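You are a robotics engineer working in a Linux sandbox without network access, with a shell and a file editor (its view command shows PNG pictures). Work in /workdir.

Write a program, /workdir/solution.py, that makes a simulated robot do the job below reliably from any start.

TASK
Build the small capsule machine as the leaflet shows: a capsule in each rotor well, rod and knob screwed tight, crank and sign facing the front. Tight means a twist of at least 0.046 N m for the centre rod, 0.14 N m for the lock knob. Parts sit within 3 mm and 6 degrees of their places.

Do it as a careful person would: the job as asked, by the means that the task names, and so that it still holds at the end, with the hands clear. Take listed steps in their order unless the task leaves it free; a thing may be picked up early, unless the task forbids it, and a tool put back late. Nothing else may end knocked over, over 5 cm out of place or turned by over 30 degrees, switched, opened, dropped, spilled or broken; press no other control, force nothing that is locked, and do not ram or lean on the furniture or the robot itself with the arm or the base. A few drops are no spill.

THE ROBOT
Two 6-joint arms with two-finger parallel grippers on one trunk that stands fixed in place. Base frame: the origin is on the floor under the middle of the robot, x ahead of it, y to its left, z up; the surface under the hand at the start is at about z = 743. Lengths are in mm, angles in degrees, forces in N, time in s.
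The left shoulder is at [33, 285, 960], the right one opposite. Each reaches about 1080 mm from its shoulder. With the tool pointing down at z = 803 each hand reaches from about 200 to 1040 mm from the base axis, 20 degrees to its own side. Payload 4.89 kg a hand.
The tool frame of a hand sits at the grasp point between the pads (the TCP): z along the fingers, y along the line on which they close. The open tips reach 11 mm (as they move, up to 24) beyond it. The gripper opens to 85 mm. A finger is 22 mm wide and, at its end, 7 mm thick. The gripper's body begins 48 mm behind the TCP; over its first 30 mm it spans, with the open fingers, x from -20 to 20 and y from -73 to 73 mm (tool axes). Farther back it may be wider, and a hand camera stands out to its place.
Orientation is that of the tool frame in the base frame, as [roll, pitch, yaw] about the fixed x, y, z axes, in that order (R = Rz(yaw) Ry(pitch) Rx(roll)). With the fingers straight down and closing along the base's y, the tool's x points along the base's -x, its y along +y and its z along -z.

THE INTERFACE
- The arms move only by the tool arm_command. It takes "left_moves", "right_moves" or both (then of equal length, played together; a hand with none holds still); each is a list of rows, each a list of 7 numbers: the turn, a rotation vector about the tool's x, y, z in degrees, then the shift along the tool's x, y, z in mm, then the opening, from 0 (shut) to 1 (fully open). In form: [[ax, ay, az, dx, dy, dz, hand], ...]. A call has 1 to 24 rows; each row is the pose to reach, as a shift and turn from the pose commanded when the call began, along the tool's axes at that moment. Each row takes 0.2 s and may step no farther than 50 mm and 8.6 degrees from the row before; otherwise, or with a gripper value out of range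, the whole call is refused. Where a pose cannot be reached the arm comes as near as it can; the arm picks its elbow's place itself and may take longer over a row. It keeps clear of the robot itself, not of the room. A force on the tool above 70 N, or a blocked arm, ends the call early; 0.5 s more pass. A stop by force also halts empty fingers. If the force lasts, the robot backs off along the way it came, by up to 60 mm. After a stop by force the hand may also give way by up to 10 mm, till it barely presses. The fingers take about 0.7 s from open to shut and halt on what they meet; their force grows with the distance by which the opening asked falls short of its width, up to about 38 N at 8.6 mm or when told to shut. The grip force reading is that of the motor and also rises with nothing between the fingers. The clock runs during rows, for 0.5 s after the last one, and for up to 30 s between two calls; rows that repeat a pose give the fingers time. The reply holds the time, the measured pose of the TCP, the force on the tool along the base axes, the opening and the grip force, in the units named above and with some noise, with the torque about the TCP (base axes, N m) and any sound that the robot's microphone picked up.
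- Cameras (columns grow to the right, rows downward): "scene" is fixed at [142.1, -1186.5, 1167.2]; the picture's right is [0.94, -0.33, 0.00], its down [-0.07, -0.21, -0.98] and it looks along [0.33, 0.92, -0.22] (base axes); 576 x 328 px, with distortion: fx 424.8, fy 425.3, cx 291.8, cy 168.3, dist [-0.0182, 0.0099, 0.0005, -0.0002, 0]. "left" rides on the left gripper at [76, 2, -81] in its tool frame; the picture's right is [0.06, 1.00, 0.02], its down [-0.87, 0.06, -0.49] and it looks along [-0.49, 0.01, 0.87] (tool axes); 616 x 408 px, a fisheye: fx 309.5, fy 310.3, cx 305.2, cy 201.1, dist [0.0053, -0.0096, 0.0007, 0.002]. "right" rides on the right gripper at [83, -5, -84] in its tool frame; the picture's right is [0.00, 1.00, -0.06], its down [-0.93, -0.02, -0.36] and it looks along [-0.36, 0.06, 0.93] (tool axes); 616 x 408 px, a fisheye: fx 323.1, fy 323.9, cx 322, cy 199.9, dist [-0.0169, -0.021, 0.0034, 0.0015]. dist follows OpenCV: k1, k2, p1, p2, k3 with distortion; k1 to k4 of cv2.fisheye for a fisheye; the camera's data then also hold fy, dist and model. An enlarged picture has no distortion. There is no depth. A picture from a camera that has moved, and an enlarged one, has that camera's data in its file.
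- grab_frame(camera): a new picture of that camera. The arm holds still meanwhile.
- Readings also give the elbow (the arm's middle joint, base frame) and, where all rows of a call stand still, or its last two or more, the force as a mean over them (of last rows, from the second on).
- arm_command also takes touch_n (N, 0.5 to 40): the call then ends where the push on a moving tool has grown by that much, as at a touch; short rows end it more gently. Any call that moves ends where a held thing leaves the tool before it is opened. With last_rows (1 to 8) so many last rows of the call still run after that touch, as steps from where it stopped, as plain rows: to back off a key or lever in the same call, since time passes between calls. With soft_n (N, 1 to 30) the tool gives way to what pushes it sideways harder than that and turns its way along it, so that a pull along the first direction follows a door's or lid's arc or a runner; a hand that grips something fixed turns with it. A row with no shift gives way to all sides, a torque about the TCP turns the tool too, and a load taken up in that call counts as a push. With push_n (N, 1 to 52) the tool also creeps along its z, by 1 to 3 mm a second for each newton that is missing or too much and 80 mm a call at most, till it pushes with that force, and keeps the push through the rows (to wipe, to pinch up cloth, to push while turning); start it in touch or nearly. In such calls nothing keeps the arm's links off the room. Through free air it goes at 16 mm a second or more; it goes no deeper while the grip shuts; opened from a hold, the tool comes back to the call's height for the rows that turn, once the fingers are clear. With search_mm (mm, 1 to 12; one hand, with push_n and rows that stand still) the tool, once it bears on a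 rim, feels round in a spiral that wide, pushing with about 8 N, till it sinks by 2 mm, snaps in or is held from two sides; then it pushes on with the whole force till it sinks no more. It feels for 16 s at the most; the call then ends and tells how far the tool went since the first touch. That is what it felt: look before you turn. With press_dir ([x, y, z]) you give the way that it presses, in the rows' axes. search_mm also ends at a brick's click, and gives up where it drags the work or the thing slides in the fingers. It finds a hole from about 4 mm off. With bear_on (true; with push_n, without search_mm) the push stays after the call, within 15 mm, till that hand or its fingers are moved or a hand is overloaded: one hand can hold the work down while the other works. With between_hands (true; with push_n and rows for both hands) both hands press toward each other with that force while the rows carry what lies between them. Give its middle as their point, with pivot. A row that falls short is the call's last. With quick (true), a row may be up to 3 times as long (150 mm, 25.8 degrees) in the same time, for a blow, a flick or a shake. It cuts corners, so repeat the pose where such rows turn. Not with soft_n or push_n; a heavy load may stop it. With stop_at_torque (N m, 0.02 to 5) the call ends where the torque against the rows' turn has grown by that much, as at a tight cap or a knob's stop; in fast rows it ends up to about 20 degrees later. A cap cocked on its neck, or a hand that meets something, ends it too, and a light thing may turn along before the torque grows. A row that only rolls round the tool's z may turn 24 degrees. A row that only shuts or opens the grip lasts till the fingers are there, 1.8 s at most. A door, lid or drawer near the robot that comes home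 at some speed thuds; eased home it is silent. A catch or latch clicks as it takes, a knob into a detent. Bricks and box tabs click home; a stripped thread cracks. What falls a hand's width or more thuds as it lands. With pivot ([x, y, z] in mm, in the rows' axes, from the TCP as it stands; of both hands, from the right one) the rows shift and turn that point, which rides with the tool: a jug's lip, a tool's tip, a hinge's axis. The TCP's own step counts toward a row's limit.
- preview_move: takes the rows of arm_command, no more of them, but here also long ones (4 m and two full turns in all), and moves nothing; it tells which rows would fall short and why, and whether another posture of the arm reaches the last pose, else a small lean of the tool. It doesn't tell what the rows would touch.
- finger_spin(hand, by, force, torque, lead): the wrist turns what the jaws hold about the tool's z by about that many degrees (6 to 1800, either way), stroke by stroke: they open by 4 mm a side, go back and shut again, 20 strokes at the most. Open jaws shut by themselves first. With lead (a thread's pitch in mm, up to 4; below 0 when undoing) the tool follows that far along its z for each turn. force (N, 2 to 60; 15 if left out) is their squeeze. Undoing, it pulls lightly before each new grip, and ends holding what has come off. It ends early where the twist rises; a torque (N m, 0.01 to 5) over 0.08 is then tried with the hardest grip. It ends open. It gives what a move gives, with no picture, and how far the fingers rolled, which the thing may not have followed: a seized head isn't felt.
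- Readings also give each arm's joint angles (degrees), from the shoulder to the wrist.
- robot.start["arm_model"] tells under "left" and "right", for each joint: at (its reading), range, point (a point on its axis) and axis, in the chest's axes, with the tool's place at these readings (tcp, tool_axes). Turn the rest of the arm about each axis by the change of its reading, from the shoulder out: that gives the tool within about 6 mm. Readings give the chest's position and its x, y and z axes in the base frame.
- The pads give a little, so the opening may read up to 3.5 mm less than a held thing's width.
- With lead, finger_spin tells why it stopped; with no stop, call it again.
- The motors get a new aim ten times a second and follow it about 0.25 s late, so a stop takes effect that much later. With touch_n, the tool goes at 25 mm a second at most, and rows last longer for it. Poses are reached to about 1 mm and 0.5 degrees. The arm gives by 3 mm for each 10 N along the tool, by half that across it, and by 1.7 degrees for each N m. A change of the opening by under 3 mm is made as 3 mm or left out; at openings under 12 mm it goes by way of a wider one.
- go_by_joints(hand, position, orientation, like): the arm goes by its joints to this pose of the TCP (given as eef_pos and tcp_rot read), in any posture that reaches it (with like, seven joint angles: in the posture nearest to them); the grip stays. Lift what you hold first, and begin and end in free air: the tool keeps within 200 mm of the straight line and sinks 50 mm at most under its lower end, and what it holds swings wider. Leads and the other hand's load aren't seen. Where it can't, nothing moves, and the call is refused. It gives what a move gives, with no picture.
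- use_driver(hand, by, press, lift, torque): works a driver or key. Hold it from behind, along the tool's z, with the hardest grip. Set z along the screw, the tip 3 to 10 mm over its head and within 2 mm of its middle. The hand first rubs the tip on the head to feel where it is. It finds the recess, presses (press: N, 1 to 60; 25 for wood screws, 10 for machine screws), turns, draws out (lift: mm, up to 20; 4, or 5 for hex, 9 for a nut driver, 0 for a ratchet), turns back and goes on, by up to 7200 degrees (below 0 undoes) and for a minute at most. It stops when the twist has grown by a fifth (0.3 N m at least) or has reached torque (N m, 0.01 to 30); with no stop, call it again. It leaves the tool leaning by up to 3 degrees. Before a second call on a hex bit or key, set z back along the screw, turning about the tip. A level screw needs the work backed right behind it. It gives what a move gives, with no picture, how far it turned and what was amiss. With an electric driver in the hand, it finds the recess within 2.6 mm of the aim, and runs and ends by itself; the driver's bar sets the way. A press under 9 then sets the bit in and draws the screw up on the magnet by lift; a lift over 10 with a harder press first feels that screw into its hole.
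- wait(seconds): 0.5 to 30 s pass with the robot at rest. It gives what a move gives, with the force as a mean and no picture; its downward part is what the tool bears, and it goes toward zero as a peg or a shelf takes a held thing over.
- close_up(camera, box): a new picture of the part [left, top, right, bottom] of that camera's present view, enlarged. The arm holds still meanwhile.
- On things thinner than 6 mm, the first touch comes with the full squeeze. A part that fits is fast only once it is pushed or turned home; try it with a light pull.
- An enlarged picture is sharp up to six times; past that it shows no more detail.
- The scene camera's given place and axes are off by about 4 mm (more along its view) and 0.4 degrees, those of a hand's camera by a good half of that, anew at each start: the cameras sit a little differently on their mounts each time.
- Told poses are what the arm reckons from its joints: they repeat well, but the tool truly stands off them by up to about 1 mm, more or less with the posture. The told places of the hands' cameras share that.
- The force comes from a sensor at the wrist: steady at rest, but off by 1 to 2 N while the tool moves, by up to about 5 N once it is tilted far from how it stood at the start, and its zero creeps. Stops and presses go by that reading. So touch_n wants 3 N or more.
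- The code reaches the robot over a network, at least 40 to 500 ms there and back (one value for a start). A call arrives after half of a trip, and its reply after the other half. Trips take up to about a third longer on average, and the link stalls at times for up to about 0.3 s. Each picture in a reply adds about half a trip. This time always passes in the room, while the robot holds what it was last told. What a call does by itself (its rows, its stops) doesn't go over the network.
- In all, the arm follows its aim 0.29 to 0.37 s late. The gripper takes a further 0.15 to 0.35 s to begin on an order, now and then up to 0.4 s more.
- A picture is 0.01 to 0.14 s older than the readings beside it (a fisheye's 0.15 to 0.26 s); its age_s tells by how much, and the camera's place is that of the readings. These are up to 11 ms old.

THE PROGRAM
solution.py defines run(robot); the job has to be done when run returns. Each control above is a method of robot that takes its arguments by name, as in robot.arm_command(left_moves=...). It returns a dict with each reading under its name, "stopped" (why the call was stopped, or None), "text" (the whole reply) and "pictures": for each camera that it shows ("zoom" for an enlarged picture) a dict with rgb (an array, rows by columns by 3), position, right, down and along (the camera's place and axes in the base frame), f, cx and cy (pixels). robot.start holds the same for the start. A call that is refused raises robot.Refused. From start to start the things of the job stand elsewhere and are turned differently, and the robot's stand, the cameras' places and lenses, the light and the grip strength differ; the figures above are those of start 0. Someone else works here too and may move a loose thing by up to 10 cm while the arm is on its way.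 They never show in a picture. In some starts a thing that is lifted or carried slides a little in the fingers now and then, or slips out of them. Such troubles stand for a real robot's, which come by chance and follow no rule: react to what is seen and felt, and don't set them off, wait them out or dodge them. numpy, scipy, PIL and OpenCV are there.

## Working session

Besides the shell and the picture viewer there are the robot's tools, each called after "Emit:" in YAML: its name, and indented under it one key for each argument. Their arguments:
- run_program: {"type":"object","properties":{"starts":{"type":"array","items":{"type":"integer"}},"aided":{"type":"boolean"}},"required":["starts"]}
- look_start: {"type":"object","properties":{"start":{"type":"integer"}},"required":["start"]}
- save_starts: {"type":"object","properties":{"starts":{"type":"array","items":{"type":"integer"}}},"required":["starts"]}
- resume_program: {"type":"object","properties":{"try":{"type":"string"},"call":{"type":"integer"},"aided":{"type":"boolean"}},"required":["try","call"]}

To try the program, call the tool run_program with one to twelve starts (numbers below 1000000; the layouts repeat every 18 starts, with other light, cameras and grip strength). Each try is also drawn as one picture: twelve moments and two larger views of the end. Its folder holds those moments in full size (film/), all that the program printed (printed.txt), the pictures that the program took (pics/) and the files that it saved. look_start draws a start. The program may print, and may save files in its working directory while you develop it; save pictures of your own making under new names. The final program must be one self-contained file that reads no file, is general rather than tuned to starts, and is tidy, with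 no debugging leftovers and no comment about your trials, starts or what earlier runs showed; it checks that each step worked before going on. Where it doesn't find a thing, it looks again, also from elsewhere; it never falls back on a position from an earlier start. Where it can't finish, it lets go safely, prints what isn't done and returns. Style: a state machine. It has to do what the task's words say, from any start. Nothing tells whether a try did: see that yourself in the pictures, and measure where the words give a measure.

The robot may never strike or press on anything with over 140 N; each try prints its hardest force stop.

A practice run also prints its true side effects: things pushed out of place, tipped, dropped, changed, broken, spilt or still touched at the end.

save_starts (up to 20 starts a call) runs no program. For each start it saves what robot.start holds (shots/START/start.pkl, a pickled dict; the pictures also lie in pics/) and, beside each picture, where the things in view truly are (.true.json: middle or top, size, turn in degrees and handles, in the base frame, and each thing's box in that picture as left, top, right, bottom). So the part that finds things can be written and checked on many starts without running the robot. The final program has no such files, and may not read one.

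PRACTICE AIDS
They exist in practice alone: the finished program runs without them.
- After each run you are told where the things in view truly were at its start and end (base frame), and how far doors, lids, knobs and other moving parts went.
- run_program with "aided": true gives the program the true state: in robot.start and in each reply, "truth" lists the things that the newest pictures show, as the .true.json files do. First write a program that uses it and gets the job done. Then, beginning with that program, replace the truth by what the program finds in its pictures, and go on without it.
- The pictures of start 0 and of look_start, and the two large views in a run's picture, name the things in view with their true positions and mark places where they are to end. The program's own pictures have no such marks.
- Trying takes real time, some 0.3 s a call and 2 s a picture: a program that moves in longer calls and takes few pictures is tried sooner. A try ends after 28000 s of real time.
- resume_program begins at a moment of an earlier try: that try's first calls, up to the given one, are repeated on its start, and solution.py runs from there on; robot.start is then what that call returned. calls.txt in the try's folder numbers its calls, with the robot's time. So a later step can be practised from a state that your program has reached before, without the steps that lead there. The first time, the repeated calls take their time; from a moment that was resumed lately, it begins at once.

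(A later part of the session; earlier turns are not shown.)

```bash
cd /workdir && cat src/e_find.py
```

```text
# ---------------------------------------------------------------- finding things on the table

CELL = 2.5
LAYER = 4.0
SKY = 1e5 * Z
CHANCE = 0.2  # the merit that a shape may get where there is no such thing


def likeness(view, colour):
    """How much each pixel looks like a colour."""
    strength, hue = cv2.cartToPolar(view.tint[..., 0], view.tint[..., 1], angleInDegrees=True)
    return (np.clip(3 - 2 * np.abs(wrap(hue - colour.hue)) / colour.leeway, 0, 1)
            * np.clip(1 + np.minimum(strength - colour.least, colour.most - strength) / 8, 0, 1))


class Chart:
    """Several views laid onto level planes over a part of the table."""

    def __init__(self, views, table, low, high):
        self.views, self.table, self.layers = views, table, {}
        ticks = [np.arange(a, b, CELL, dtype=np.float32) for a, b in zip(low[:2], high[:2])]
        self.cells = np.stack(np.meshgrid(*ticks, [table], indexing="ij"), -1)[:, :, 0]

    def laid(self, view, image, height):
        """The image on the plane at a height, and how much each cell of it counts."""
        knots = self.cells[::4, ::4] + height * Z
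        pixels, trust = (cv2.warpAffine(np.float32(values), 4 * np.eye(2, 3), self.cells.shape[1::-1],
                                        borderMode=cv2.BORDER_REPLICATE)
                         for values in (view.pixels(knots), unit(view.eye - knots)[..., 2] ** 6))
        return (cv2.remap(image, pixels, None, cv2.INTER_LINEAR, borderMode=cv2.BORDER_REPLICATE),
                cv2.remap(view.clear, pixels, None, cv2.INTER_NEAREST) * trust)

    def mean(self, laid):
        return sum(image * weight for image, weight in laid) / (0.05 + sum(weight for _, weight in laid))

    def layer(self, index):
        """The edges at one height, as the cosine and the sine of twice their normal's angle."""
        if index not in self.layers:
            laid = []
            for view in self.views:
                image, weight = self.laid(view, view.smooth, index * LAYER)
                yy, xx, xy = slope_products(image)
                laid.append((np.array([xx - yy, 2 * xy]) / (xx + yy + 25 + 4 * view.noise ** 2), weight))
            self.layers[index] = [cv2.GaussianBlur(half, (0, 0), 0.6) for half in self.mean(laid)]
        return self.layers[index]

    def colour(self, body):
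        height, size = 1.3 * body.middle[2] - 0.3 * body.bottom - self.table, int(body.radius / CELL) + 1
        laid = [self.laid(view, likeness(view, COLOURS[body.name]), height) for view in self.views]
        return cv2.blur(self.mean(laid), (size, size))

    def peaks(self, group, allowed, count):
        """The motions over the table that bring a group of bodies to its likeliest places."""
        centre, points, tangents = group[0].middle * (1, 1, 0) + self.table * Z, [], []
        for body in group:
            rows = body.shape.edges(body.local(SKY))
            world, along = body.world(rows[:, :3]), rows[:, 3:] @ body.pose[:3, :3].T
            hidden = [other.hides(world, SKY) for other in group] + [np.abs(along[:, 2]) > 0.95]
            hidden += [world[:, 2] > self.table + 30] * (body.name == "leaflet")
            points.append(world[~np.any(hidden, 0)] - centre)
            tangents.append(along[~np.any(hidden, 0)])
        rows = thinned(np.c_[np.vstack(points), np.vstack(tangents)], 120)
        reach = length(rows[:, :2]).max()
        pad, (height, width) = int(reach / CELL) + 2, allowed.shape
        levels = np.rint(rows[:, 2] / LAYER).astype(int)
        layers = {level: [np.pad(half, pad) for half in self.layer(level)] for level in set(levels)}
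        top, top_angle = np.zeros((2, height, width), np.float32)
        for angle in np.arange(0, 360, np.degrees(1.6 * CELL / reach)):
            score, turned = np.zeros((height, width), np.float32), carry(turn(Z, angle), rows.reshape(-1, 2, 3))
            for (point, tangent), level in zip(turned, levels):
                i, j = pad + np.rint(point[:2] / CELL).astype(int)
                normal = 2 * np.radians(heading(tangent) + 90)
                for half, factor in zip(layers[level], (np.cos(normal), np.sin(normal))):
                    cv2.scaleAdd(half[i:i + height, j:j + width], factor / len(rows), score, score)
            top_angle[score > top], top = angle, np.maximum(top, score)
        top = top * allowed * (0.15 + self.colour(group[0]) if group[0].name in COLOURS else 1)
        motions = []
        while len(motions) < count and top.max() > 0:
            cell = np.unravel_index(top.argmax(), top.shape)
            motions.append(pose(self.cells[cell]) @ turn(Z, top_angle[cell]) @ pose(-centre))
            top[length(self.cells - self.cells[cell]) < 20] = 0
        return motions


def table_borders(views, table):
    """The far and the side edges of the table, where the wood ends: rows of an outward normal and a distance."""
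    chart = Chart(views, table, (330, -1200), (1400, 1200))
    steps, wood = [], []
    for view in views:
        tint, weight = chart.laid(view, view.tint, 0)
        seen = cv2.erode(weight, np.ones((7, 7)))[::2, ::2] > 0.003
        typical = np.median(tint[(weight > 0.3) & (length(tint) > 15) & (tint[..., 0] > 0)], 0)
        share = cv2.GaussianBlur(np.clip(tint @ typical / (typical @ typical), 0, 1), (0, 0), 1)
        steps.append((-np.dstack(np.gradient(share))[::2, ::2], seen[..., None]))
        wood.append((length(tint[::2, ::2] - typical) < 0.35 * length(typical), seen))
    steps, wood, cells = chart.mean(steps), chart.mean(wood), chart.cells[::2, ::2]

    def border(angle):
        normal = turn(Z, angle)[:3, 0]
        bins = np.rint(cells @ normal / 5 + 400).astype(int).ravel()
        step = np.convolve(np.bincount(bins, (steps @ normal[:2]).ravel()), (1, 2, 2, 2, 1), "same")
        beyond = np.roll(np.cumsum(np.bincount(bins, wood.ravel())[::-1])[::-1], -3)
        score = step - beyond / 15
        return score.max(), np.r_[normal, 5 * (score.argmax() - 400)]

    outlines = [[border(angle + side) for side in (0, 90, -90)] for angle in range(-40, 41)]
    return np.array([row for _, row in max(outlines, key=lambda sides: sum(score for score, _ in sides))])


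def resting(body, tilt, table):
    """The body lying on the table with a tilt about its x."""
    body = body.moved(turn(X, tilt))
    return body.moved(shift(z=table - body.bottom) @ body.pose)


def colour_share(views, patches, screens=()):
    """The share of the visible points of the patches (points, colour) that show their colour."""
    samples = [lookup(likeness(view, colour), view.pixels(points[view.shows(points, screens)]))
               for view in views for points, colour in patches]
    return float(np.concatenate([[0.3] * 3, *samples]).mean())


def merit(views, group, screens):
    """How well edges and colours bear out a group of bodies: about 0.5 where it truly is."""
    body, screens = group[0], [*group, *screens]
    result = max(edge_support(views, member, np.zeros((1, 3)), 1.5, screens)[0] for member in group)
    if body.name in COLOURS:
        result *= min(1.0, 0.3 + 1.5 * colour_share(views, [(thinned(body.skin, 400), COLOURS[body.name])], screens))
    patches = [(member.world(patch.skin(4)), colour) for member in group
               for patch, colour in PATCHES.get(member.name, ())]
    return result * (0.5 + 0.7 * colour_share(views, patches, screens) if patches else 1)


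def flips(body, any_face):
    """The motions that lay a resting body on any other face, or only on one on which it looks much the same."""
    pairs = TILTS.get(body.name, ())
    for tilts in [sum(pairs, ())] if any_face else pairs:
        for now, then in itertools.permutations(tilts, 2):
            if abs(wrap(body.tilt - now)) < 10:
                flip = about(body.middle, turn(Z, 180) @ turn(body.pose[:3, 0], then - now))
                yield shift(z=body.bottom - body.moved(flip @ body.pose).bottom) @ flip


def settle(views, group, screens, reach, tolerance, spread=(0.5, 0, 0, 20), turns=None, flip_odds=0.8, any_face=False):
    """Copies of a resting group with their merits: fitted as it lies and in its look-alike poses.

    Of two faces, the one that has fewer edges to show explains less of the pictures and is rated down.
    """
    body, faces = group[0], []
    centre = body.world((body.shape.solids[0].low + body.shape.solids[0].high) / 2)
    centre[2] = body.bottom
    nudges = turns_about(Z, np.arange(-2, 3) * np.degrees(1.5 * tolerance / body.radius))
    others = [screen for screen in screens if screen not in group]

    def fitted(motion):
        copies = [member.moved(motion @ member.pose) for member in group]
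        freedom = Freedom(dict.fromkeys(copies, pose(centre)), (reach, reach, *spread))
        search(views, copies, freedom, nudges, grid(reach, tolerance / 1.3), others, tolerance, tries=2)
        return merit(views, copies, others), copies[0]

    for flip in (np.eye(4), *flips(body, any_face)):
        rated = [fitted(about(centre, turn(Z, angle)) @ flip) for angle in turns or LOOK_ALIKE.get(body.name, (0,))]
        faces.append((1 + sum(len(view.edges(best(rated)[1], others)) for view in views), rated))
    most = max(count for count, _ in faces)
    return [((flip_odds if face else 1) * min(rating, CHANCE + (rating - CHANCE) * count / most), candidate)
            for face, (count, rated) in enumerate(faces) for rating, candidate in rated]


def best(rated):
    return max(rated, key=lambda entry: entry[0], default=(0.0, None))


class Finder:
    """Finds the things on the table in a set of views."""

    def __init__(self, views, room):
        self.views, self.room = views, room
        back, left, right = room.borders
        corners = [back[:3] * (back[3] - depth) + side[:3] * side[3] for depth in (0, 850) for side in (left, right)]
        self.chart = Chart(views, room.table, np.min(corners, 0), np.max(corners, 0))

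    def footprint(self, thing):
        local = thing.local(self.chart.cells + (thing.middle[2] - self.room.table) * Z)
        return ((local > thing.shape.low) & (local < thing.shape.high)).all(-1)

    def free_cells(self):
        cells = self.chart.cells
        allowed = (cells @ self.room.borders[:, :3].T < self.room.borders[:, 3]).all(-1)
        for thing in self.room.things:
            if thing.name == "leaflet":
                local = thing.local(cells)
                allowed &= (np.abs(local[..., 0]) > thing.shape.high[0]) | (local[..., 1] < 0)
            else:
                allowed &= ~self.footprint(thing)
        return allowed

    def views_of(self, body):
        views = [view for view in self.views if view.shows(thinned(body.skin, 30), self.room.things).mean() > 0.4]
        return sorted(views, key=lambda view: view.grain(body.middle))[:4]

    def rate(self, group, *settings):
        return best(settle(self.views_of(group[0]), group, self.room.things, *(settings or (5.0, 2.0))))

    def within(self, cells, group, count, *settings):
        return [self.rate([body.moved(motion @ body.pose) for body in group], *settings)
                for motion in self.chart.peaks(group, cells, count)]

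    def lying(self, model, cells, height, count):
        """Where the model may lie on a level top, rated by the edges that no known thing accounts for."""
        screens = self.room.things + [replace(thing, shape=Wireframe(thing.shape)) for thing in self.room.things]
        return [(min(rating, merit(self.views_of(body), [body], screens)) * (0.85 if rank else 1), body)
                for rank, tilts in enumerate(TILTS.get(model.name, [(0,)]))
                for rating, body in self.within(cells, [resting(model, tilts[0], height)], count)]

    def add(self, name, count, lost=False, seats=()):
        """Add up to so many things of a kind to the room; one that was lost may also lie on another or on a seat."""
        room, (holder, places) = self.room, HOLDERS.get(name, ("", ()))
        model = Body(SHAPES[name], np.eye(4), room.scale, name)
        wanted = len(room.named(name)) + count
        slots = [thing.pose @ pose(np.array(place) * thing.scale) for thing in room.named(holder) for place in places]
        rated = [self.rate([model.moved(slot)], 3.0, 2.0) for slot in (*slots, *seats)]

        def accept(least):
            for rating, body in sorted(rated, key=lambda entry: -entry[0]):
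                known = room.named(name)
                if rating > least and len(known) < wanted and all(length(body.middle - k.middle) > 20 for k in known):
                    room.things.append(body)
            return len(room.named(name)) == wanted

        least = 0.17 if name == "rod" else 0.25
        if lost or not accept(least):
            rated += self.lying(model, self.free_cells(), room.table, count + 1 + 2 * lost)
            for thing in [thing for thing in room.things if lost and thing.name in TOPS]:
                rated += self.lying(model, self.footprint(thing), thing.world(TOPS[thing.name] * Z)[2], 1)
            accept(least)
        log('find', name, sorted((round(m, 2), round(b.tilt), round(b.bottom - room.table)) for m, b in rated)[::-1][:count + 3])  #D

    def leaflet(self):
        model, rated = resting(Body(SHAPES["leaflet"], np.eye(4), 1.0, "leaflet"), -25, self.room.table), []
        for motion in self.chart.peaks([model], self.free_cells(), 12):
            body = model.moved(motion @ model.pose)
            if body.pose[0, 1] < 0:
                body.pose = about(body.pose[:3, 3], turn(Z, 180)) @ body.pose
            if colour_share(self.views, [(thinned(body.skin, 400), TEAL)]) > 0.01:
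                freedom = Freedom({body: pose(body.pose[:3, 3])}, (30, 30, 3, 0, 0, 5, 0.1))
                guesses = [np.r_[np.zeros(6), growth] for growth in np.arange(-0.1, 0.07, 0.02)]
                offsets = np.outer(np.arange(-40, 41, 4), body.pose[:3, 0])
                search(self.views, [body], freedom, guesses, offsets, tolerance=6.0, tries=1)
                rated.append((merit(self.views, [body], ()), body))
        return best(rated)
```

```bash
cd /workdir && cat src/f_room.py
```

```text
# ---------------------------------------------------------------- free space

def ball_gap(a, b):
    return (length(a[:, None, :3] - b[:, :3]) - a[:, None, 3] - b[:, 3]).min()


def hand_balls(hand, tool):
    centres = [(0, 0, -10), (0, 0, -65), (0, 0, -140), hand.told_mount[:3, 3] + (6, 0, -16)]
    return np.c_[carry(tool, centres), (62, 75, 45, 32)]


ARM_MARGIN = 25.0


class Room:
    """The table, the things on it, and the ways that are free among them."""

    def __init__(self, hands, table):
        self.hands, self.table, self.scale, self.things = hands, table, 1.0, []
        self.machine = {}  # the things that are built so far, with their poses in the housing's frame
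        self.borders = None  # far, left and right; walls stand at the first two
        self.front = None

    def named(self, name):
        return [thing for thing in self.things if thing.name == name]

    def loose(self, name):
        return [thing for thing in self.named(name) if thing not in self.machine]

    def built(self, name):
        return [body for body in self.machine if body.name == name]

    def but(self, changes):
        """A copy of the room with some things replaced by others, or gone where the other is None."""
        room = copy.copy(self)
        room.things = [changes.get(thing, thing) for thing in self.things if changes.get(thing, thing)]
        room.machine = {changes.get(body, body): seat for body, seat in self.machine.items()}
        return room

    def cloud(self, *left_out):
        """Points on all things but those left out; the machine counts as one thing."""
        if any(thing in self.machine for thing in left_out):
            left_out += tuple(self.machine)
        return np.vstack([np.zeros((0, 3))] + [thing.skin for thing in self.things if thing not in left_out])

    def gap(self, hand, tool, width, cloud, load=None):
        """The least distance from the hand, its arm and its load to the points, the walls and the table."""
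        body, links = hand.body(tool, width), hand.links(tool)
        corners = body.world([corner for s in body.shape.solids for corner in itertools.product(*zip(s.low, s.high))])
        balls, walls = np.vstack(links[1:]), self.borders[:2]
        gaps = [body.distance(cloud, 30), 2 + 2 * (corners[:, 2].min() - self.table),
                (walls[:, 3] - balls[:, :3] @ walls[:, :3].T - balls[:, 3:]).min() - 15,
                (walls[:, 3] - corners @ walls[:, :3].T).min() - 15,
                (balls[:, 2] - balls[:, 3]).min() - self.table - 10,
                2 * ball_gap(hand_balls(hand, tool)[1:], np.vstack(links[:2]))]
        high = cloud[cloud[:, 2] > (balls[:, 2] - balls[:, 3]).min() - 40]
        if len(high):
            gaps.append(ball_gap(balls, np.c_[high[::3], np.full(len(high[::3]), 10)]))
        if load is not None:
            gaps += [load.distance(cloud, 30), load.bottom - self.table]
        return min(gaps)

    def arm_gap(self, hand, tool, other_tool=None):
        other = hand.other
        other_tool = other.pose if other_tool is None else other_tool
        return ball_gap(np.vstack([*hand.links(tool), hand_balls(hand, tool)]),
                        np.vstack([*other.links(other_tool), hand_balls(other, other_tool)]))

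    def allows(self, hand, tool, width, cloud, margin):
        return hand.reaches(tool, reserve=8) and self.gap(hand, tool, width, cloud) > margin

    def route(self, hand, goal):
        """The corners of the lowest free way to the goal, or None."""
        start, cloud, width = hand.aim, self.cloud(hand.load), max(hand.width, hand.opening)

        def gaps(tool):
            load = hand.load and hand.load.moved(tool @ hand.hold)
            return np.array([self.gap(hand, tool, width, cloud, load), self.arm_gap(hand, tool)])

        ends = [(tool[:3, 3], gaps(tool) - 1.5) for tool in (start, goal)]

        def passes(tool, margin):
            needed = np.min([gap + margin / 70 * length(tool[:3, 3] - end) for end, gap in ends]
                            + [(margin, ARM_MARGIN)], 0)
            near_end = min(length(tool[:3, 3] - end) for end, _ in ends) < 30
            return (near_end or hand.reaches(tool, reserve=-9)) and (gaps(tool) > needed).all()

        def corner(tool, height, pull):
            return pose(unit((hand.base - tool[:3, 3]) * (1, 1, 0)) * pull + Z * max(0.0, height - tool[2, 3])) @ tool

        ways, top = [[goal]], max(start[2, 3], goal[2, 3])
        for pull, rise in itertools.product((0, -100, 90, -220, 200), (15, 50, 100, 160, 230, 300)):
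            ways.append([corner(start, top + rise, pull), corner(goal, top + rise, pull), goal])
            if pull:
                ways.append([shift(z=30) @ start, *ways[-1][:2], shift(z=30) @ goal, goal])
        for margin, way in itertools.product((20, 8, 2), ways):
            if all(passes(tool, margin) for a, b in zip([start] + way, way) for tool in hand.path(a, b, 25, 12)):
                return way
        return None

    def places(self, body, count):
        """Poses in which the body could rest clear of the other things: roomy spots near the middle come first."""
        spots = grid(450, 20) + (600, 0, self.table)
        foot = np.r_[body.middle[:2], body.bottom if body.pose[2, 2] < 0.99 else body.pose[2, 3]]
        reach = length((body.skin - foot)[:, :2]).max()
        space = KDTree(self.cloud(body)[:, :2]).query(spots[:, :2])[0] - reach
        inside = np.c_[self.borders[:, 3] - spots @ self.borders[:, :3].T - 100,
                       spots @ self.borders[0, :3] - self.front].min(1) - reach
        cost = length(spots[:, :2] - (540, 0)) - 3 * np.minimum(space, 70)
        cost[(space < 6) | (inside < 0)] = np.inf
        poses = []
        for _ in range(count):
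            if np.isfinite(cost.min()):
                spot = spots[cost.argmin()]
                cost[length(spots - spot) < 70] = np.inf
                poses += [pose(spot) @ turn(Z, angle) @ pose(-foot) @ body.pose
                          for angle in sorted(range(-150, 181, 30), key=abs)]
        return poses

    def first_allowed(self, hand, tools):
        cloud = self.cloud(hand.load)
        return next((tool for tool in tools if self.allows(hand, tool, FULL_WIDTH, cloud, 25)), None)

    def parking(self, hand):
        tools = [hand.rolled(pose((hand.base[0] + 320, aside * hand.base[1], self.table + 330)) @ POINTING_DOWN, 0)
                 for aside in np.arange(1.0, 0.1, -0.1)]
        tool = self.first_allowed(hand, tools)
        return tools[-1] if tool is None else tool

    def viewpoints(self, hand, target, cost, distances, dips, keep_from=()):
        """The free tool poses from which the camera sees the target, by their cost(azimuth, dip, distance)."""
        cloud, outward = self.cloud(), heading(target - hand.base)
        options = itertools.product(outward + np.arange(-150, 151, 15), dips, distances)
        for azimuth, dip, distance in sorted(options, key=lambda o: cost(*o) + abs(o[0] - outward) / 200):
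            tool = hand.looking(target, distance, azimuth, dip)
            eye = (tool @ hand.mount)[:3, 3]
            if (self.allows(hand, tool, FULL_WIDTH, cloud, 25)
                    and not any(leaflet.hides(target[None], eye)[0] for leaflet in self.named("leaflet"))
                    and all(self.arm_gap(hand, tool, other) > ARM_MARGIN + 20 for other in keep_from)):
                yield tool


# ---------------------------------------------------------------- planning

BACK_OFF = 55.0
STAND_OFF = 140.0
LIFT = 35.0
SET_DOWN = np.array([LIFT * Z, 10 * Z, 0 * Z])
MARGINS = (8.0, 3.0, 0.7)


@dataclass
class Plan:
    """How one hand takes a part and where it brings it: to its seat on a base, to the other hand or to the table."""

    part: Body
    hand: Hand
    grasp: Grasp
    opening: float = 0.0
    base: Body = None
    seat: np.ndarray = None
    way: np.ndarray = None
    onward: "Plan" = None  # the plan of the hand that takes the part over

    def tool(self, at):
        """The tool's pose with the part at a pose."""
        return at @ inverse(self.hold)

    def hold(self):
        return self.grasp.hold(self.part.scale)

    @property
    def width(self):
        return self.grasp.width * self.part.scale

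    def stations(self):
        """The part's poses along its way in."""
        origin = self.base.pose if self.base else np.eye(4)
        return [origin @ pose(offset) @ self.seat for offset in self.way]


def first(options):
    return next((option for option in options if option is not None), None)


def free_seats(room, step):
    """The part that the step builds on, and the places on it that are still empty."""
    base = room.built(step.base)[0]
    taken = [base.local(body.pose[:3, 3]) for body in room.built(step.part)]
    return base, [np.array(seat) * room.scale for seat in step.seats if all(length(seat - t) > 10 for t in taken)]


def fitting_grasps(step):
    """The grasps with which a part can be fitted: screws are held along their axis."""
    return [grasp for grasp in GRASPS[step.part] if grasp.tips[2, 2] < (-0.999 if step.torque else -0.7)]


def takings(room, part, margin, goal, hands=None, grasps=None):
    """The ways in which the fingers get round the part, the handiest for bringing it to a goal first."""
    cloud, skin, parked = room.cloud(part), part.skin, {hand: room.parking(hand.other) for hand in room.hands}
    plans = [Plan(part, hand, grasp) for hand in hands or room.hands for grasp in grasps or GRASPS[part.name]]

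    def cost(plan):
        take, put, hand = plan.tool(part.pose), plan.tool(goal), plan.hand
        return plan.grasp.cost + 4 * hand.stretch(take) + 2 * hand.stretch(put) ** 4 + abs(hand.roll(take)) / 150

    for plan in sorted((plan for plan in plans if plan.tool(part.pose)[2, 2] < 0.4), key=cost):
        tool = plan.tool(part.pose)
        poses = [tool @ shift(z=-back) for back in (0, BACK_OFF / 2, BACK_OFF)] + [shift(z=LIFT) @ tool]
        opening = first(width for width in np.minimum(FULL_WIDTH, (plan.width + 18, plan.width + 10))
                        if all(room.allows(plan.hand, p, width, cloud, margin) for p in poses)
                        and plan.hand.body(tool, width).distance(skin) > 0.7)
        if opening and all(room.arm_gap(plan.hand, shift(z=up) @ tool, parked[plan.hand]) > 15 for up in (0, 130)):
            yield replace(plan, opening=opening)


def putting(room, plan, seats, margin, spare=0.0):
    """The plan with the first seat that the hand gets to, cut short by up to the spare length where it would touch."""
    hand, part, back = plan.hand, plan.part, unit(plan.way[-2] - plan.way[-1])
    cloud, others = room.cloud(part), room.cloud(part, plan.base)
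    for seat, short in itertools.product(seats, np.arange(0, spare + 0.1, 2)):
        cut = replace(plan, seat=seat, way=np.vstack([plan.way[:-1], plan.way[-1] + short * back]))
        tools = [plan.tool(station) for station in cut.stations()[::-1]]
        tools.append(tools[0] @ shift(z=-LIFT))
        if (all(hand.reaches(tool, reserve=8) for tool in tools)
                and all(room.gap(hand, tool, plan.width + extra, cloud) > 0.7 for tool in tools for extra in (9, 0))
                and all(hand.body(tool, plan.width + 9).distance(others) > margin for tool in tools)
                and all(part.moved(station).distance(others) > margin for station in cut.stations())):
            return cut
    return None


def seating(room, plan, step, margin, roll=0.0, count=None):
    """The plan with a free seat of the step, tried in the order in which the hand's roll is nearest, or None."""
    base, places = free_seats(room, step)
    plan = replace(plan, base=base, way=np.array(step.way) * plan.part.scale)
    seats = sorted((pose(place) @ turn(Z, angle) for place in places for angle in step.turns),
                   key=lambda seat: abs(plan.hand.roll(plan.tool(base.pose @ seat)) - roll))
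    return putting(room, plan, seats[:count], margin, step.spare)


def fitting(room, part, step, margins=MARGINS):
    """The handiest plan that brings the part straight to a seat, or None."""
    base, places = free_seats(room, step)
    return first(seating(room, plan, step, margin, 0.7 * plan.hand.roll(plan.tool(part.pose))) for margin in margins
                 for plan in takings(room, part, margin, base.pose @ pose(places[0]), grasps=fitting_grasps(step)))


def can_fit(room, part, step, margin):
    """Whether a hand could bring the part in, however it had taken it."""
    return any(seating(room, Plan(part, hand, grasp), step, margin, count=1)
               for hand in room.hands for grasp in fitting_grasps(step))


def shiftings(room, body, count, margins=MARGINS):
    """Plans that put the body down at other places on the table, one for each place."""
    plans = next(filter(None, (list(takings(room, body, margin, body.pose)) for margin in margins)), [])
    plans = [plan for hand in room.hands for plan in [plan for plan in plans if plan.hand is hand][:6]]
    for place in room.places(body, count) if plans else ():
        if plan := first(putting(room, replace(plan, way=SET_DOWN), [place], 5.0) for plan in plans):
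            yield plan


def meeting(room, plan, offers):
    """The plan with the easiest pose in the air at which the other hand takes the part over by one of the offers."""
    giver, options, cloud = plan.hand, [], room.cloud(plan.part)
    across = unit((giver.other.base - giver.base) * (1, 1, 0))

    def strain(hand, tool):
        sideways = tool[:3, 2] @ hand.wrist_axes(tool)[1]
        return (tool[2, 2] + 1) ** 2 + 2 * sideways ** 4 + (hand.roll(tool) / 250) ** 2 + (hand.stretch(tool) - 0.6) ** 2

    for azimuth, dip, roll in itertools.product(range(-45, 46, 15), (-20, 0, 22, 45, 67), range(0, 360, 30)):
        axes = turn(Z, heading(across) + azimuth) @ turn(Y, dip - 90) @ POINTING_DOWN @ turn(Z, roll)
        for offer in offers:
            along = offer.tool(axes @ plan.hold)[:3, 2]
            for ahead in (500, 600, 700) if along[2] < 0.36 and along @ across < 0.1 else ():
                at = shift(ahead, 0, room.table + 320) @ axes @ plan.hold
                if all(p.hand.reaches(p.tool(at) @ shift(z=-STAND_OFF), reserve=22) for p in (plan, offer)):
                    options.append((sum(strain(p.hand, p.tool(at)) for p in (plan, offer)), at, offer))
    for _, at, offer in sorted(options, key=lambda option: option[0]):
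        if all(room.allows(p.hand, p.tool(at) @ shift(z=-back), p.opening, cloud, 20)
               and room.arm_gap(p.hand, p.tool(at) @ shift(z=-STAND_OFF), q.tool(at)) > 10
               for p, q in ((plan, offer), (offer, plan)) for back in (STAND_OFF, 0)):
            return replace(plan, seat=at, way=np.zeros((1, 3)), onward=offer)
    return None


def handing_over(room, part, step):
    """A plan in which one hand takes the part as it lies and the other takes it over and fits it, or None."""
    offers = [Plan(part, hand, grasp, min(FULL_WIDTH, grasp.width * part.scale + 18))
              for hand in room.hands for grasp in fitting_grasps(step)]
    offers = list(filter(None, (seating(room, offer, step, MARGINS[-1], count=4) for offer in offers)))
    for plan in (plan for margin in MARGINS for hand in room.hands
                 for plan in itertools.islice(takings(room, part, margin, part.pose, [hand]), 3)):
        giver = np.vstack([plan.hand.body(plan.tool(part.pose), plan.width + extra).skin for extra in (0, 9)])
        gaps = [(min(offer.hand.body(offer.tool(part.pose), width).distance(giver, 10)
                     for width in (offer.width, offer.opening)), offer) for offer in offers if offer.hand is not plan.hand]
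        if plan := meeting(room, plan, [offer for gap, offer in gaps if gap > max(1.5, 0.7 * best(gaps)[0])][:6]):
            return plan
    return None


def awkwardness(room, steps, most):
    """How much moving about the steps would need before their parts can go in, counted up to the most."""
    count = 0
    for step in steps:
        part = first(room.loose(step.part))
        if count < most and part and room.built(step.base) and not room.built(step.part):
            if step.part not in ("capsule", "guard"):
                if not can_fit(room, part, step, 12.0):
                    count += 9
                elif not fitting(room, part, step, margins=(3.0,)):
                    count += {"knob": 0, "plate": 2, "rod": 3, "sign": 3}.get(step.part, 1)
            base, places = free_seats(room, step)
            seated = part.moved(base.pose @ pose(places[0]))
            room = room.but({part: seated})
            room.machine[seated] = None
    return count


def housing_move(room, steps):
    """A plan that stands the housing where the rest of the job is handier, or None."""
    handiest, least = None, awkwardness(room, steps, 30)
    log('awkward', least)  #D
    for plan in shiftings(room, room.built("housing")[0], 5) if least > 1 else ():
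        moved = {body: body.moved(plan.seat @ seat) for body, seat in room.machine.items()}
        count = awkwardness(room.but(moved), steps, least)
        if count < least:
            handiest, least = plan, count
            log('  better', count, plan.seat[:2, 3], heading(plan.seat[:3, 0]))  #D
        if least <= 1:
            break
    return handiest


def relay(room, part, step, onward):
    """A plan that puts the part down where the onward planner can deal with it, or None."""
    for plan in shiftings(room, part, 6 if onward is fitting else 2):
        there = part.moved(plan.seat)
        if onward(room.but({part: there}), there, step):
            return plan
    return None


def clearing(room, part, step):
    """A plan that moves another part out of the way of this one, or None."""
    def free(trial):
        return can_fit(trial, part, step, 5.0) and first(takings(trial, part, MARGINS[-1], part.pose))

    def distance(thing):
        return min(length(thing.middle - body.middle) - thing.radius for body in (part, *room.machine))

    others = [thing for thing in room.things if thing.name in GRASPS and thing not in (part, *room.machine)]
    for thing in sorted(others, key=distance) if not free(room) else ():
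        for plan in shiftings(room, thing, 8) if free(room.but({thing: None})) else ():
            if free(room.but({thing: thing.moved(plan.seat)})):
                return plan
    return None


def plans_for(room, steps, may_move_housing):
    """What could be done next toward the first of the steps, the simplest first; None where it cannot."""
    step = steps[0]
    parts = room.loose(step.part)
    if may_move_housing and len(room.machine) == 1:
        yield housing_move(room, steps)
    yield from (fitting(room, part, step) for part in parts)
    yield from (clearing(room, part, step) for part in parts)
    yield from (relay(room, part, step, fitting) for part in parts if part.name not in ("rod", "sign"))
    yield from (handing_over(room, part, step) for part in parts)
    yield from (relay(room, part, step, handing_over) for part in parts)
    if not room.built("rotor"):
        yield housing_move(room, steps)
```

```bash
cd /workdir && sed -n 1,290p src/g_job.py
```

```text
# ---------------------------------------------------------------- the job

class State(enum.Enum):
    SURVEY = enum.auto()
    CALIBRATE = enum.auto()
    INVENTORY = enum.auto()
    PLAN = enum.auto()
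    APPROACH = enum.auto()
    GRIP = enum.auto()
    CARRY = enum.auto()
    SET_DOWN = enum.auto()
    HAND_OVER = enum.auto()
    ALIGN = enum.auto()
    INSERT = enum.auto()
    RUN_DOWN = enum.auto()
    TIGHTEN = enum.auto()
    RELEASE = enum.auto()
    PUSH_HOME = enum.auto()
    CHECK = enum.auto()
    INSPECT = enum.auto()
    RECOVER = enum.auto()
    END = enum.auto()


TOLD_TABLE_HEIGHT = 743.0
MOST_VISITS = {State.SURVEY: 7, State.PLAN: 14, State.ALIGN: 12, State.RUN_DOWN: 10, State.PUSH_HOME: 4,
               State.RECOVER: 6}  # for each step


class Job:
    def __init__(self, robot):
        self.rig = Rig(robot)
        self.room = Room(self.rig.hands, TOLD_TABLE_HEIGHT)
        self.housing = Body(SHAPES["housing"], shift(z=TOLD_TABLE_HEIGHT), 0.96, "housing")
        self.room.machine[self.housing] = np.eye(4)
        self.state, self.steps, self.visits = State.SURVEY, list(STEPS), collections.Counter()
        self.views, self.calibrated = [], False
        self.plan = self.taken_from = self.watcher = None
        self.handlers = {
            State.SURVEY: self.survey, State.CALIBRATE: self.calibrate, State.INVENTORY: self.inventory,
            State.PLAN: self.make_plan, State.APPROACH: self.approach, State.GRIP: self.grip,
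            State.CARRY: self.bring, State.SET_DOWN: self.set_down, State.HAND_OVER: self.hand_over,
            State.ALIGN: self.align, State.INSERT: self.insert, State.RUN_DOWN: self.run_down,
            State.TIGHTEN: self.tighten, State.RELEASE: self.release, State.PUSH_HOME: self.push_home,
            State.CHECK: self.check, State.INSPECT: self.inspect, State.RECOVER: self.recover}

    def run(self):
        while self.state is not State.END:
            mark(self)  #D
            self.visits[self.state] += 1
            if self.visits[self.state] > MOST_VISITS.get(self.state, 20):
                break
            try:
                self.state = self.handlers[self.state]()
            except Trouble as trouble:
                print(f"{self.state.name}: {trouble}")
                log('TROUBLE', trouble)  #D
                self.state = State.RECOVER
        self.finish()

    def finish(self):
        for tidy, hand in itertools.product((self.put_down, self.park), self.rig.hands):
            with contextlib.suppress(Trouble):
                tidy(hand)
        if self.state is State.END:
            print("The machine is built.")
        else:
            print("Not done: " + (", ".join(step.part for step in self.steps) or "the last check of the scoop"))

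    @property
    def step(self):
        return self.steps[0]

    @property
    def part(self):
        return self.plan.part

    def place_machine(self, at):
        """Stand the machine level on the table, with each part in the middle of its seat."""
        level = pose((*at[:2, 3], self.room.table)) @ turn(Z, heading(at[:3, 0]))
        for body, seat in self.room.machine.items():
            body.pose = level @ seat

    def landmarks(self):
        """The machine's parts that show clearly."""
        names = ("housing", "hopper", "cover") if self.room.built("hopper") else ("housing", "rotor")
        return [body for body in self.room.machine if body.name in names]

    # ------------------------------------------------------------ moving

    def clear_way(self, hand, goal):
        """A free way to the goal, or None; the other hand is parked if that helps."""
        room, other = self.room, hand.other
        way = room.route(hand, goal)
        if (way is None or room.arm_gap(hand, goal) < ARM_MARGIN) and other.load is None:
            self.go(other, room.route(other, room.parking(other)))
            self.watcher = None
            way = room.route(hand, goal)
        return way

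    def travel(self, hand, goal):
        self.go(hand, self.clear_way(hand, goal))

    def visit(self, hand, posts):
        """Take the open hand to the first of a few posts that it finds a way to; tells if there was one."""
        hand.opening = FULL_WIDTH
        way = first(self.clear_way(hand, post) for post in itertools.islice(posts, 0, 20, 4))
        if way:
            self.go(hand, way)
        return bool(way)

    def go(self, hand, way):
        if way is None:
            raise Trouble(f"no free way for the {hand.name} hand")
        corners = [corner for corner in way for _ in range(2)]
        stopped = self.rig.slide(hand, *corners, step=20 if hand.load else 40, settle=1)
        if not stopped and 3 < apart(hand.pose, way[-1])[0] < 30:
            stopped = self.rig.slide(hand, way[-1])
        if stopped or apart(hand.pose, way[-1])[0] > 3:
            raise Trouble(f"the {hand.name} hand did not arrive: {stopped or 'out of reach'}")

    def park(self, hand):
        self.travel(hand, self.room.parking(hand))

    def let_go(self, hand, rise=BACK_OFF):
        hand.load = None
        self.rig.set_jaws(hand, hand.width + 9)
        self.rig.slide(hand, hand.aim @ shift(z=-rise), step=15)

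    def put_down(self, hand):
        """Put what the hand holds where it was taken, or else on a free spot, or else straight down."""
        room, part = self.room, hand.load
        if part is None:
            return
        cloud = room.cloud(part)
        tools = [spot @ inverse(hand.hold) for spot in (self.taken_from, *room.places(resting(part, 0, room.table), 4))]
        tool = first(tool for tool in tools if room.allows(hand, shift(z=4) @ tool, hand.width + 9, cloud, 0))
        with contextlib.suppress(Trouble):
            if tool is not None:
                self.travel(hand, shift(z=LIFT) @ tool)
        if hand.load is not None:
            self.rig.feel(hand, shift(z=room.table - part.bottom) @ hand.aim)
            self.let_go(hand)

    def post_watcher(self):
        """Put the other hand where its camera sees the seat from the side, out of the working arm's way."""
        plan, part, hand, posts = self.plan, self.part, self.plan.hand.other, ()
        if plan.base:
            stations = plan.stations()
            take, put = shift(z=BACK_OFF) @ plan.tool(part.pose), plan.tool(stations[0])
            busy = [take, *plan.hand.path(shift(z=100) @ take, put, 100, 45), plan.tool(stations[-1])]
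            if self.step.torque:
                busy += [put @ turn(Z, angle) for angle in range(45, 360, 45)]
            target = stations[-2][:3, 3]
            own = heading(target - (put @ plan.hand.mount)[:3, 3])
            facing = heading(self.housing.pose[:3, 1])

            def cost(azimuth, dip, distance):
                behind = max(0, abs(wrap(azimuth - facing)) - 60) / 30 * (part.name in ("plate", "scoop"))
                return np.cos(np.radians(azimuth - own)) ** 2 + behind + distance / 200 + dip / 40

            posts = self.room.viewpoints(hand, target, cost, (260, 320, 390, 470), (25, 35, 48), busy)
        self.watcher = hand if self.visit(hand, posts) else None
        if self.watcher is None:
            self.park(hand)

    # ------------------------------------------------------------ looking

    def look_from(self, hand, target, azimuths, dip, distance):
        """Bring the camera as near as may be to one of the azimuths, a dip and a distance; tells if it got there."""
        def cost(azimuth, steep, far):
            return (np.abs(wrap(azimuth - np.array(azimuths))).min() + abs(steep - dip)) / 30 + far / 60

        return self.visit(hand, self.room.viewpoints(hand, target, cost, distance + np.array([0, 60, 130]),
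                                                     (35, 50, 65, 85), [hand.other.pose]))

    def look_at_machine(self, target, hands=None):
        """Close-ups from the hands, with the machine laid on them in the first hand's reckoning."""
        self.place_machine(self.housing.pose)
        views = [self.rig.close_up(hand, target, 90) for hand in hands or (self.plan.hand, self.watcher) if hand]
        keep(self.state.name.lower() + '_' + self.part.name, views)  #D
        landmarks, centre, things = self.landmarks(), self.housing.world((0, 0, DECK)), self.room.things
        before = self.housing.pose  #D
        for reach, angles in ((6, (-1.5, 0, 1.5)), (18, range(-39, 40, 3))):
            locks, shares = zip(*[lock_on(view, landmarks, centre, things, reach, (0,), angles) for view in views])
            for lock, share in zip(locks, shares):
                if share < 0.5:
                    lock.move_to(np.zeros(7))
                lock.spread = (1.2, 1.2, 1.2, 0.15, 0.15, 0.15) if lock is not locks[0] else ()
            if max(shares) >= 0.5:
                freedoms = [Freedom(dict.fromkeys(self.room.machine, pose(centre)), (20, 20, 1, 0, 0, 30)), *locks]
                share = fit(views, landmarks, freedoms, things, (1.5, 1.2, 1.0, 0.6))
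                log('machine', shares, share, delta(before, self.housing.pose)[[0, 1, 2, 5]], locks[-1].value[:3])  #D
                return views, freedoms
        shot('lost_machine', views, landmarks, things)  #D
        raise Trouble("the machine is not where it was")

    def see_in_fingers(self, hand, views):
        """Find how the load has slid between the pads; gives that freedom."""
        part = hand.load
        before = part.pose  #D
        grip = Freedom({part: hand.pose @ shift(z=15)}, (6, 0.7, 6, 0.7, 8, 0.7))
        share = search(views, [part], grip, turns_about(Y, range(-16, 17, 2) if part.name != "capsule" else (0,)),
                       grid(10, 1.0, hand.pose[:3, 0], hand.pose[:3, 2]), self.room.things, may_stay=True)
        log('in hand', share, merit(views, [part], self.room.things), delta(before, part.pose))  #D
        grip.spread = (6, 1.5, 6, 1.5, 8, 1.5)
        return grip

    def see_on_seat(self, part, seat, views, outward):
        """Lay the part on the views near its seat; gives how far it stands proud of the seat, and its tilt."""
        part.pose = seated = self.housing.pose @ seat
        spread = (3, 3, 3) if part.name in ("capsule", "scoop") else (3, 3, 3, 1, 1, 1)
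        share = search(views, [part], free(part, spread), [()], np.outer(np.arange(25), outward), self.room.things)
        log('SEATED', part.name, share, merit(views, [part], self.room.things), delta(seated, part.pose))  #D
        shot('check_' + part.name, views, [*self.landmarks(), part], self.room.things)  #D
        off = (part.pose - seated)[:3, 3]
        if share < 0.33 or length(np.cross(off, outward)) > 5:
            raise Trouble(f"the {part.name} is not on its seat")
        return off @ outward, apart(seated, part.pose)[1]

    # ------------------------------------------------------------ states: finding the things

    def survey(self):
        """Look over the whole table, from other places each time, and find the machine."""
        rig, room = self.rig, self.room
        for hand in rig.hands:
            hand.opening = FULL_WIDTH
        self.place_machine(self.housing.pose)
        views = self.views = [rig.frame(hand) for hand in rig.hands if room.borders is None]
        stagger = (0, -1, 1)[(self.visits[State.SURVEY] - 1) % 3]
        for ahead, aside, dip in ((820, 0.4, 60), (820, 0.9, 60), (450, 0.9, 75), (450, 0.4, 75)):
            if not self.calibrated and views:
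                room.borders = table_borders(views, room.table)
            for hand in rig.hands:
                spots = [np.array([hand.base[0] + ahead + 50 * stagger, share * hand.base[1], room.table])
                         for share in np.arange(aside, 0.2, -0.1)]
                post = room.first_allowed(hand, [hand.looking(spot, 460 / np.sin(np.radians(dip)), 20 * stagger, dip)
                                                 for spot in spots])
                if post is not None:
                    self.travel(hand, post)
                    views.append(rig.frame(hand))
        keep('survey', views)  #D
        finder, known, room.things = Finder(views, room), room.things, room.named("leaflet")
        if not room.things:
            rating, leaflet = finder.leaflet()
            log('leaflet', rating, room.borders[:, 3])  #D
            room.things += [leaflet] * int(rating > 0.2)
        settings = (5.0, 2.0) if self.calibrated else (8.0, 4.0, (8, 0, 0, 20, 0.04))
        rating, housing = best(finder.within(finder.free_cells(), self.landmarks(), 2, *settings))
        log('housing', rating, housing and (housing.pose[:3, 3], heading(housing.pose[:3, 0]), housing.scale))  #D
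        if rating < 0.15:
            room.things = known or room.things
            return State.SURVEY
        room.things += room.machine
        if not self.calibrated:
            self.housing.pose, self.housing.scale = housing.pose, housing.scale
            return State.CALIBRATE
        self.place_machine(housing.pose)
        return State.INVENTORY

    def calibrate(self):
        """Measure on the housing how the cameras sit on the hands, the kit's scale and the table's height."""
        rig, room, housing = self.rig, self.room, self.housing
        target, views = housing.world((0, 0, 70)), []
        for hand in rig.hands:
            self.park(hand.other)
            for side, dip, distance in ((-85, 50, 250), (0, 85, 230), (0, 70, 450), (85, 50, 250)):
                if self.look_from(hand, target, [heading(target - hand.base) + side], dip, distance):
                    views.append(rig.close_up(hand, target, 95))
        keep('calib', views)  #D
        locks = {view: lock_on(view, [housing], target, (), 12, range(-20, 21, 4), (0,)) for view in views}
        views = [view for view, (_, share) in locks.items() if share > 0.55]
        log('locks', [share for _, share in locks.values()])  #D
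        if any(sum(view.hand is hand for view in views) < 2 for hand in rig.hands):
            return State.SURVEY
        housing.pose = max((housing.pose @ turn(Z, angle) for angle in SQUARE),
                           key=lambda turned: merit(views, [housing.moved(turned)], ()))
        postures = [locks[view][0] for view in views]
        for posture in postures:
            posture.spread = (0.35, 0.35, 0.35, 0.1, 0.1, 0.1)
        mounts = [Freedom({view: view.pose for view in views + self.views if view.hand is hand},
                          (2, 2, 5, 0.25, 0.25, 0.25)) for hand in rig.hands]
        share = fit(views, [housing], [free(housing, (9, 9, 9, 0, 0, 5, 0.04)), *mounts, *postures], (),
                    (1, 1, 1, 0.7, 0.5))
        log('calib', share, housing.scale, housing.pose[:3, 3], [m.value[:6] for m in mounts], heading(housing.pose[:3, 0]))  #D
        if share < 0.6:
            return State.SURVEY
        for hand, mount in zip(rig.hands, mounts):
```

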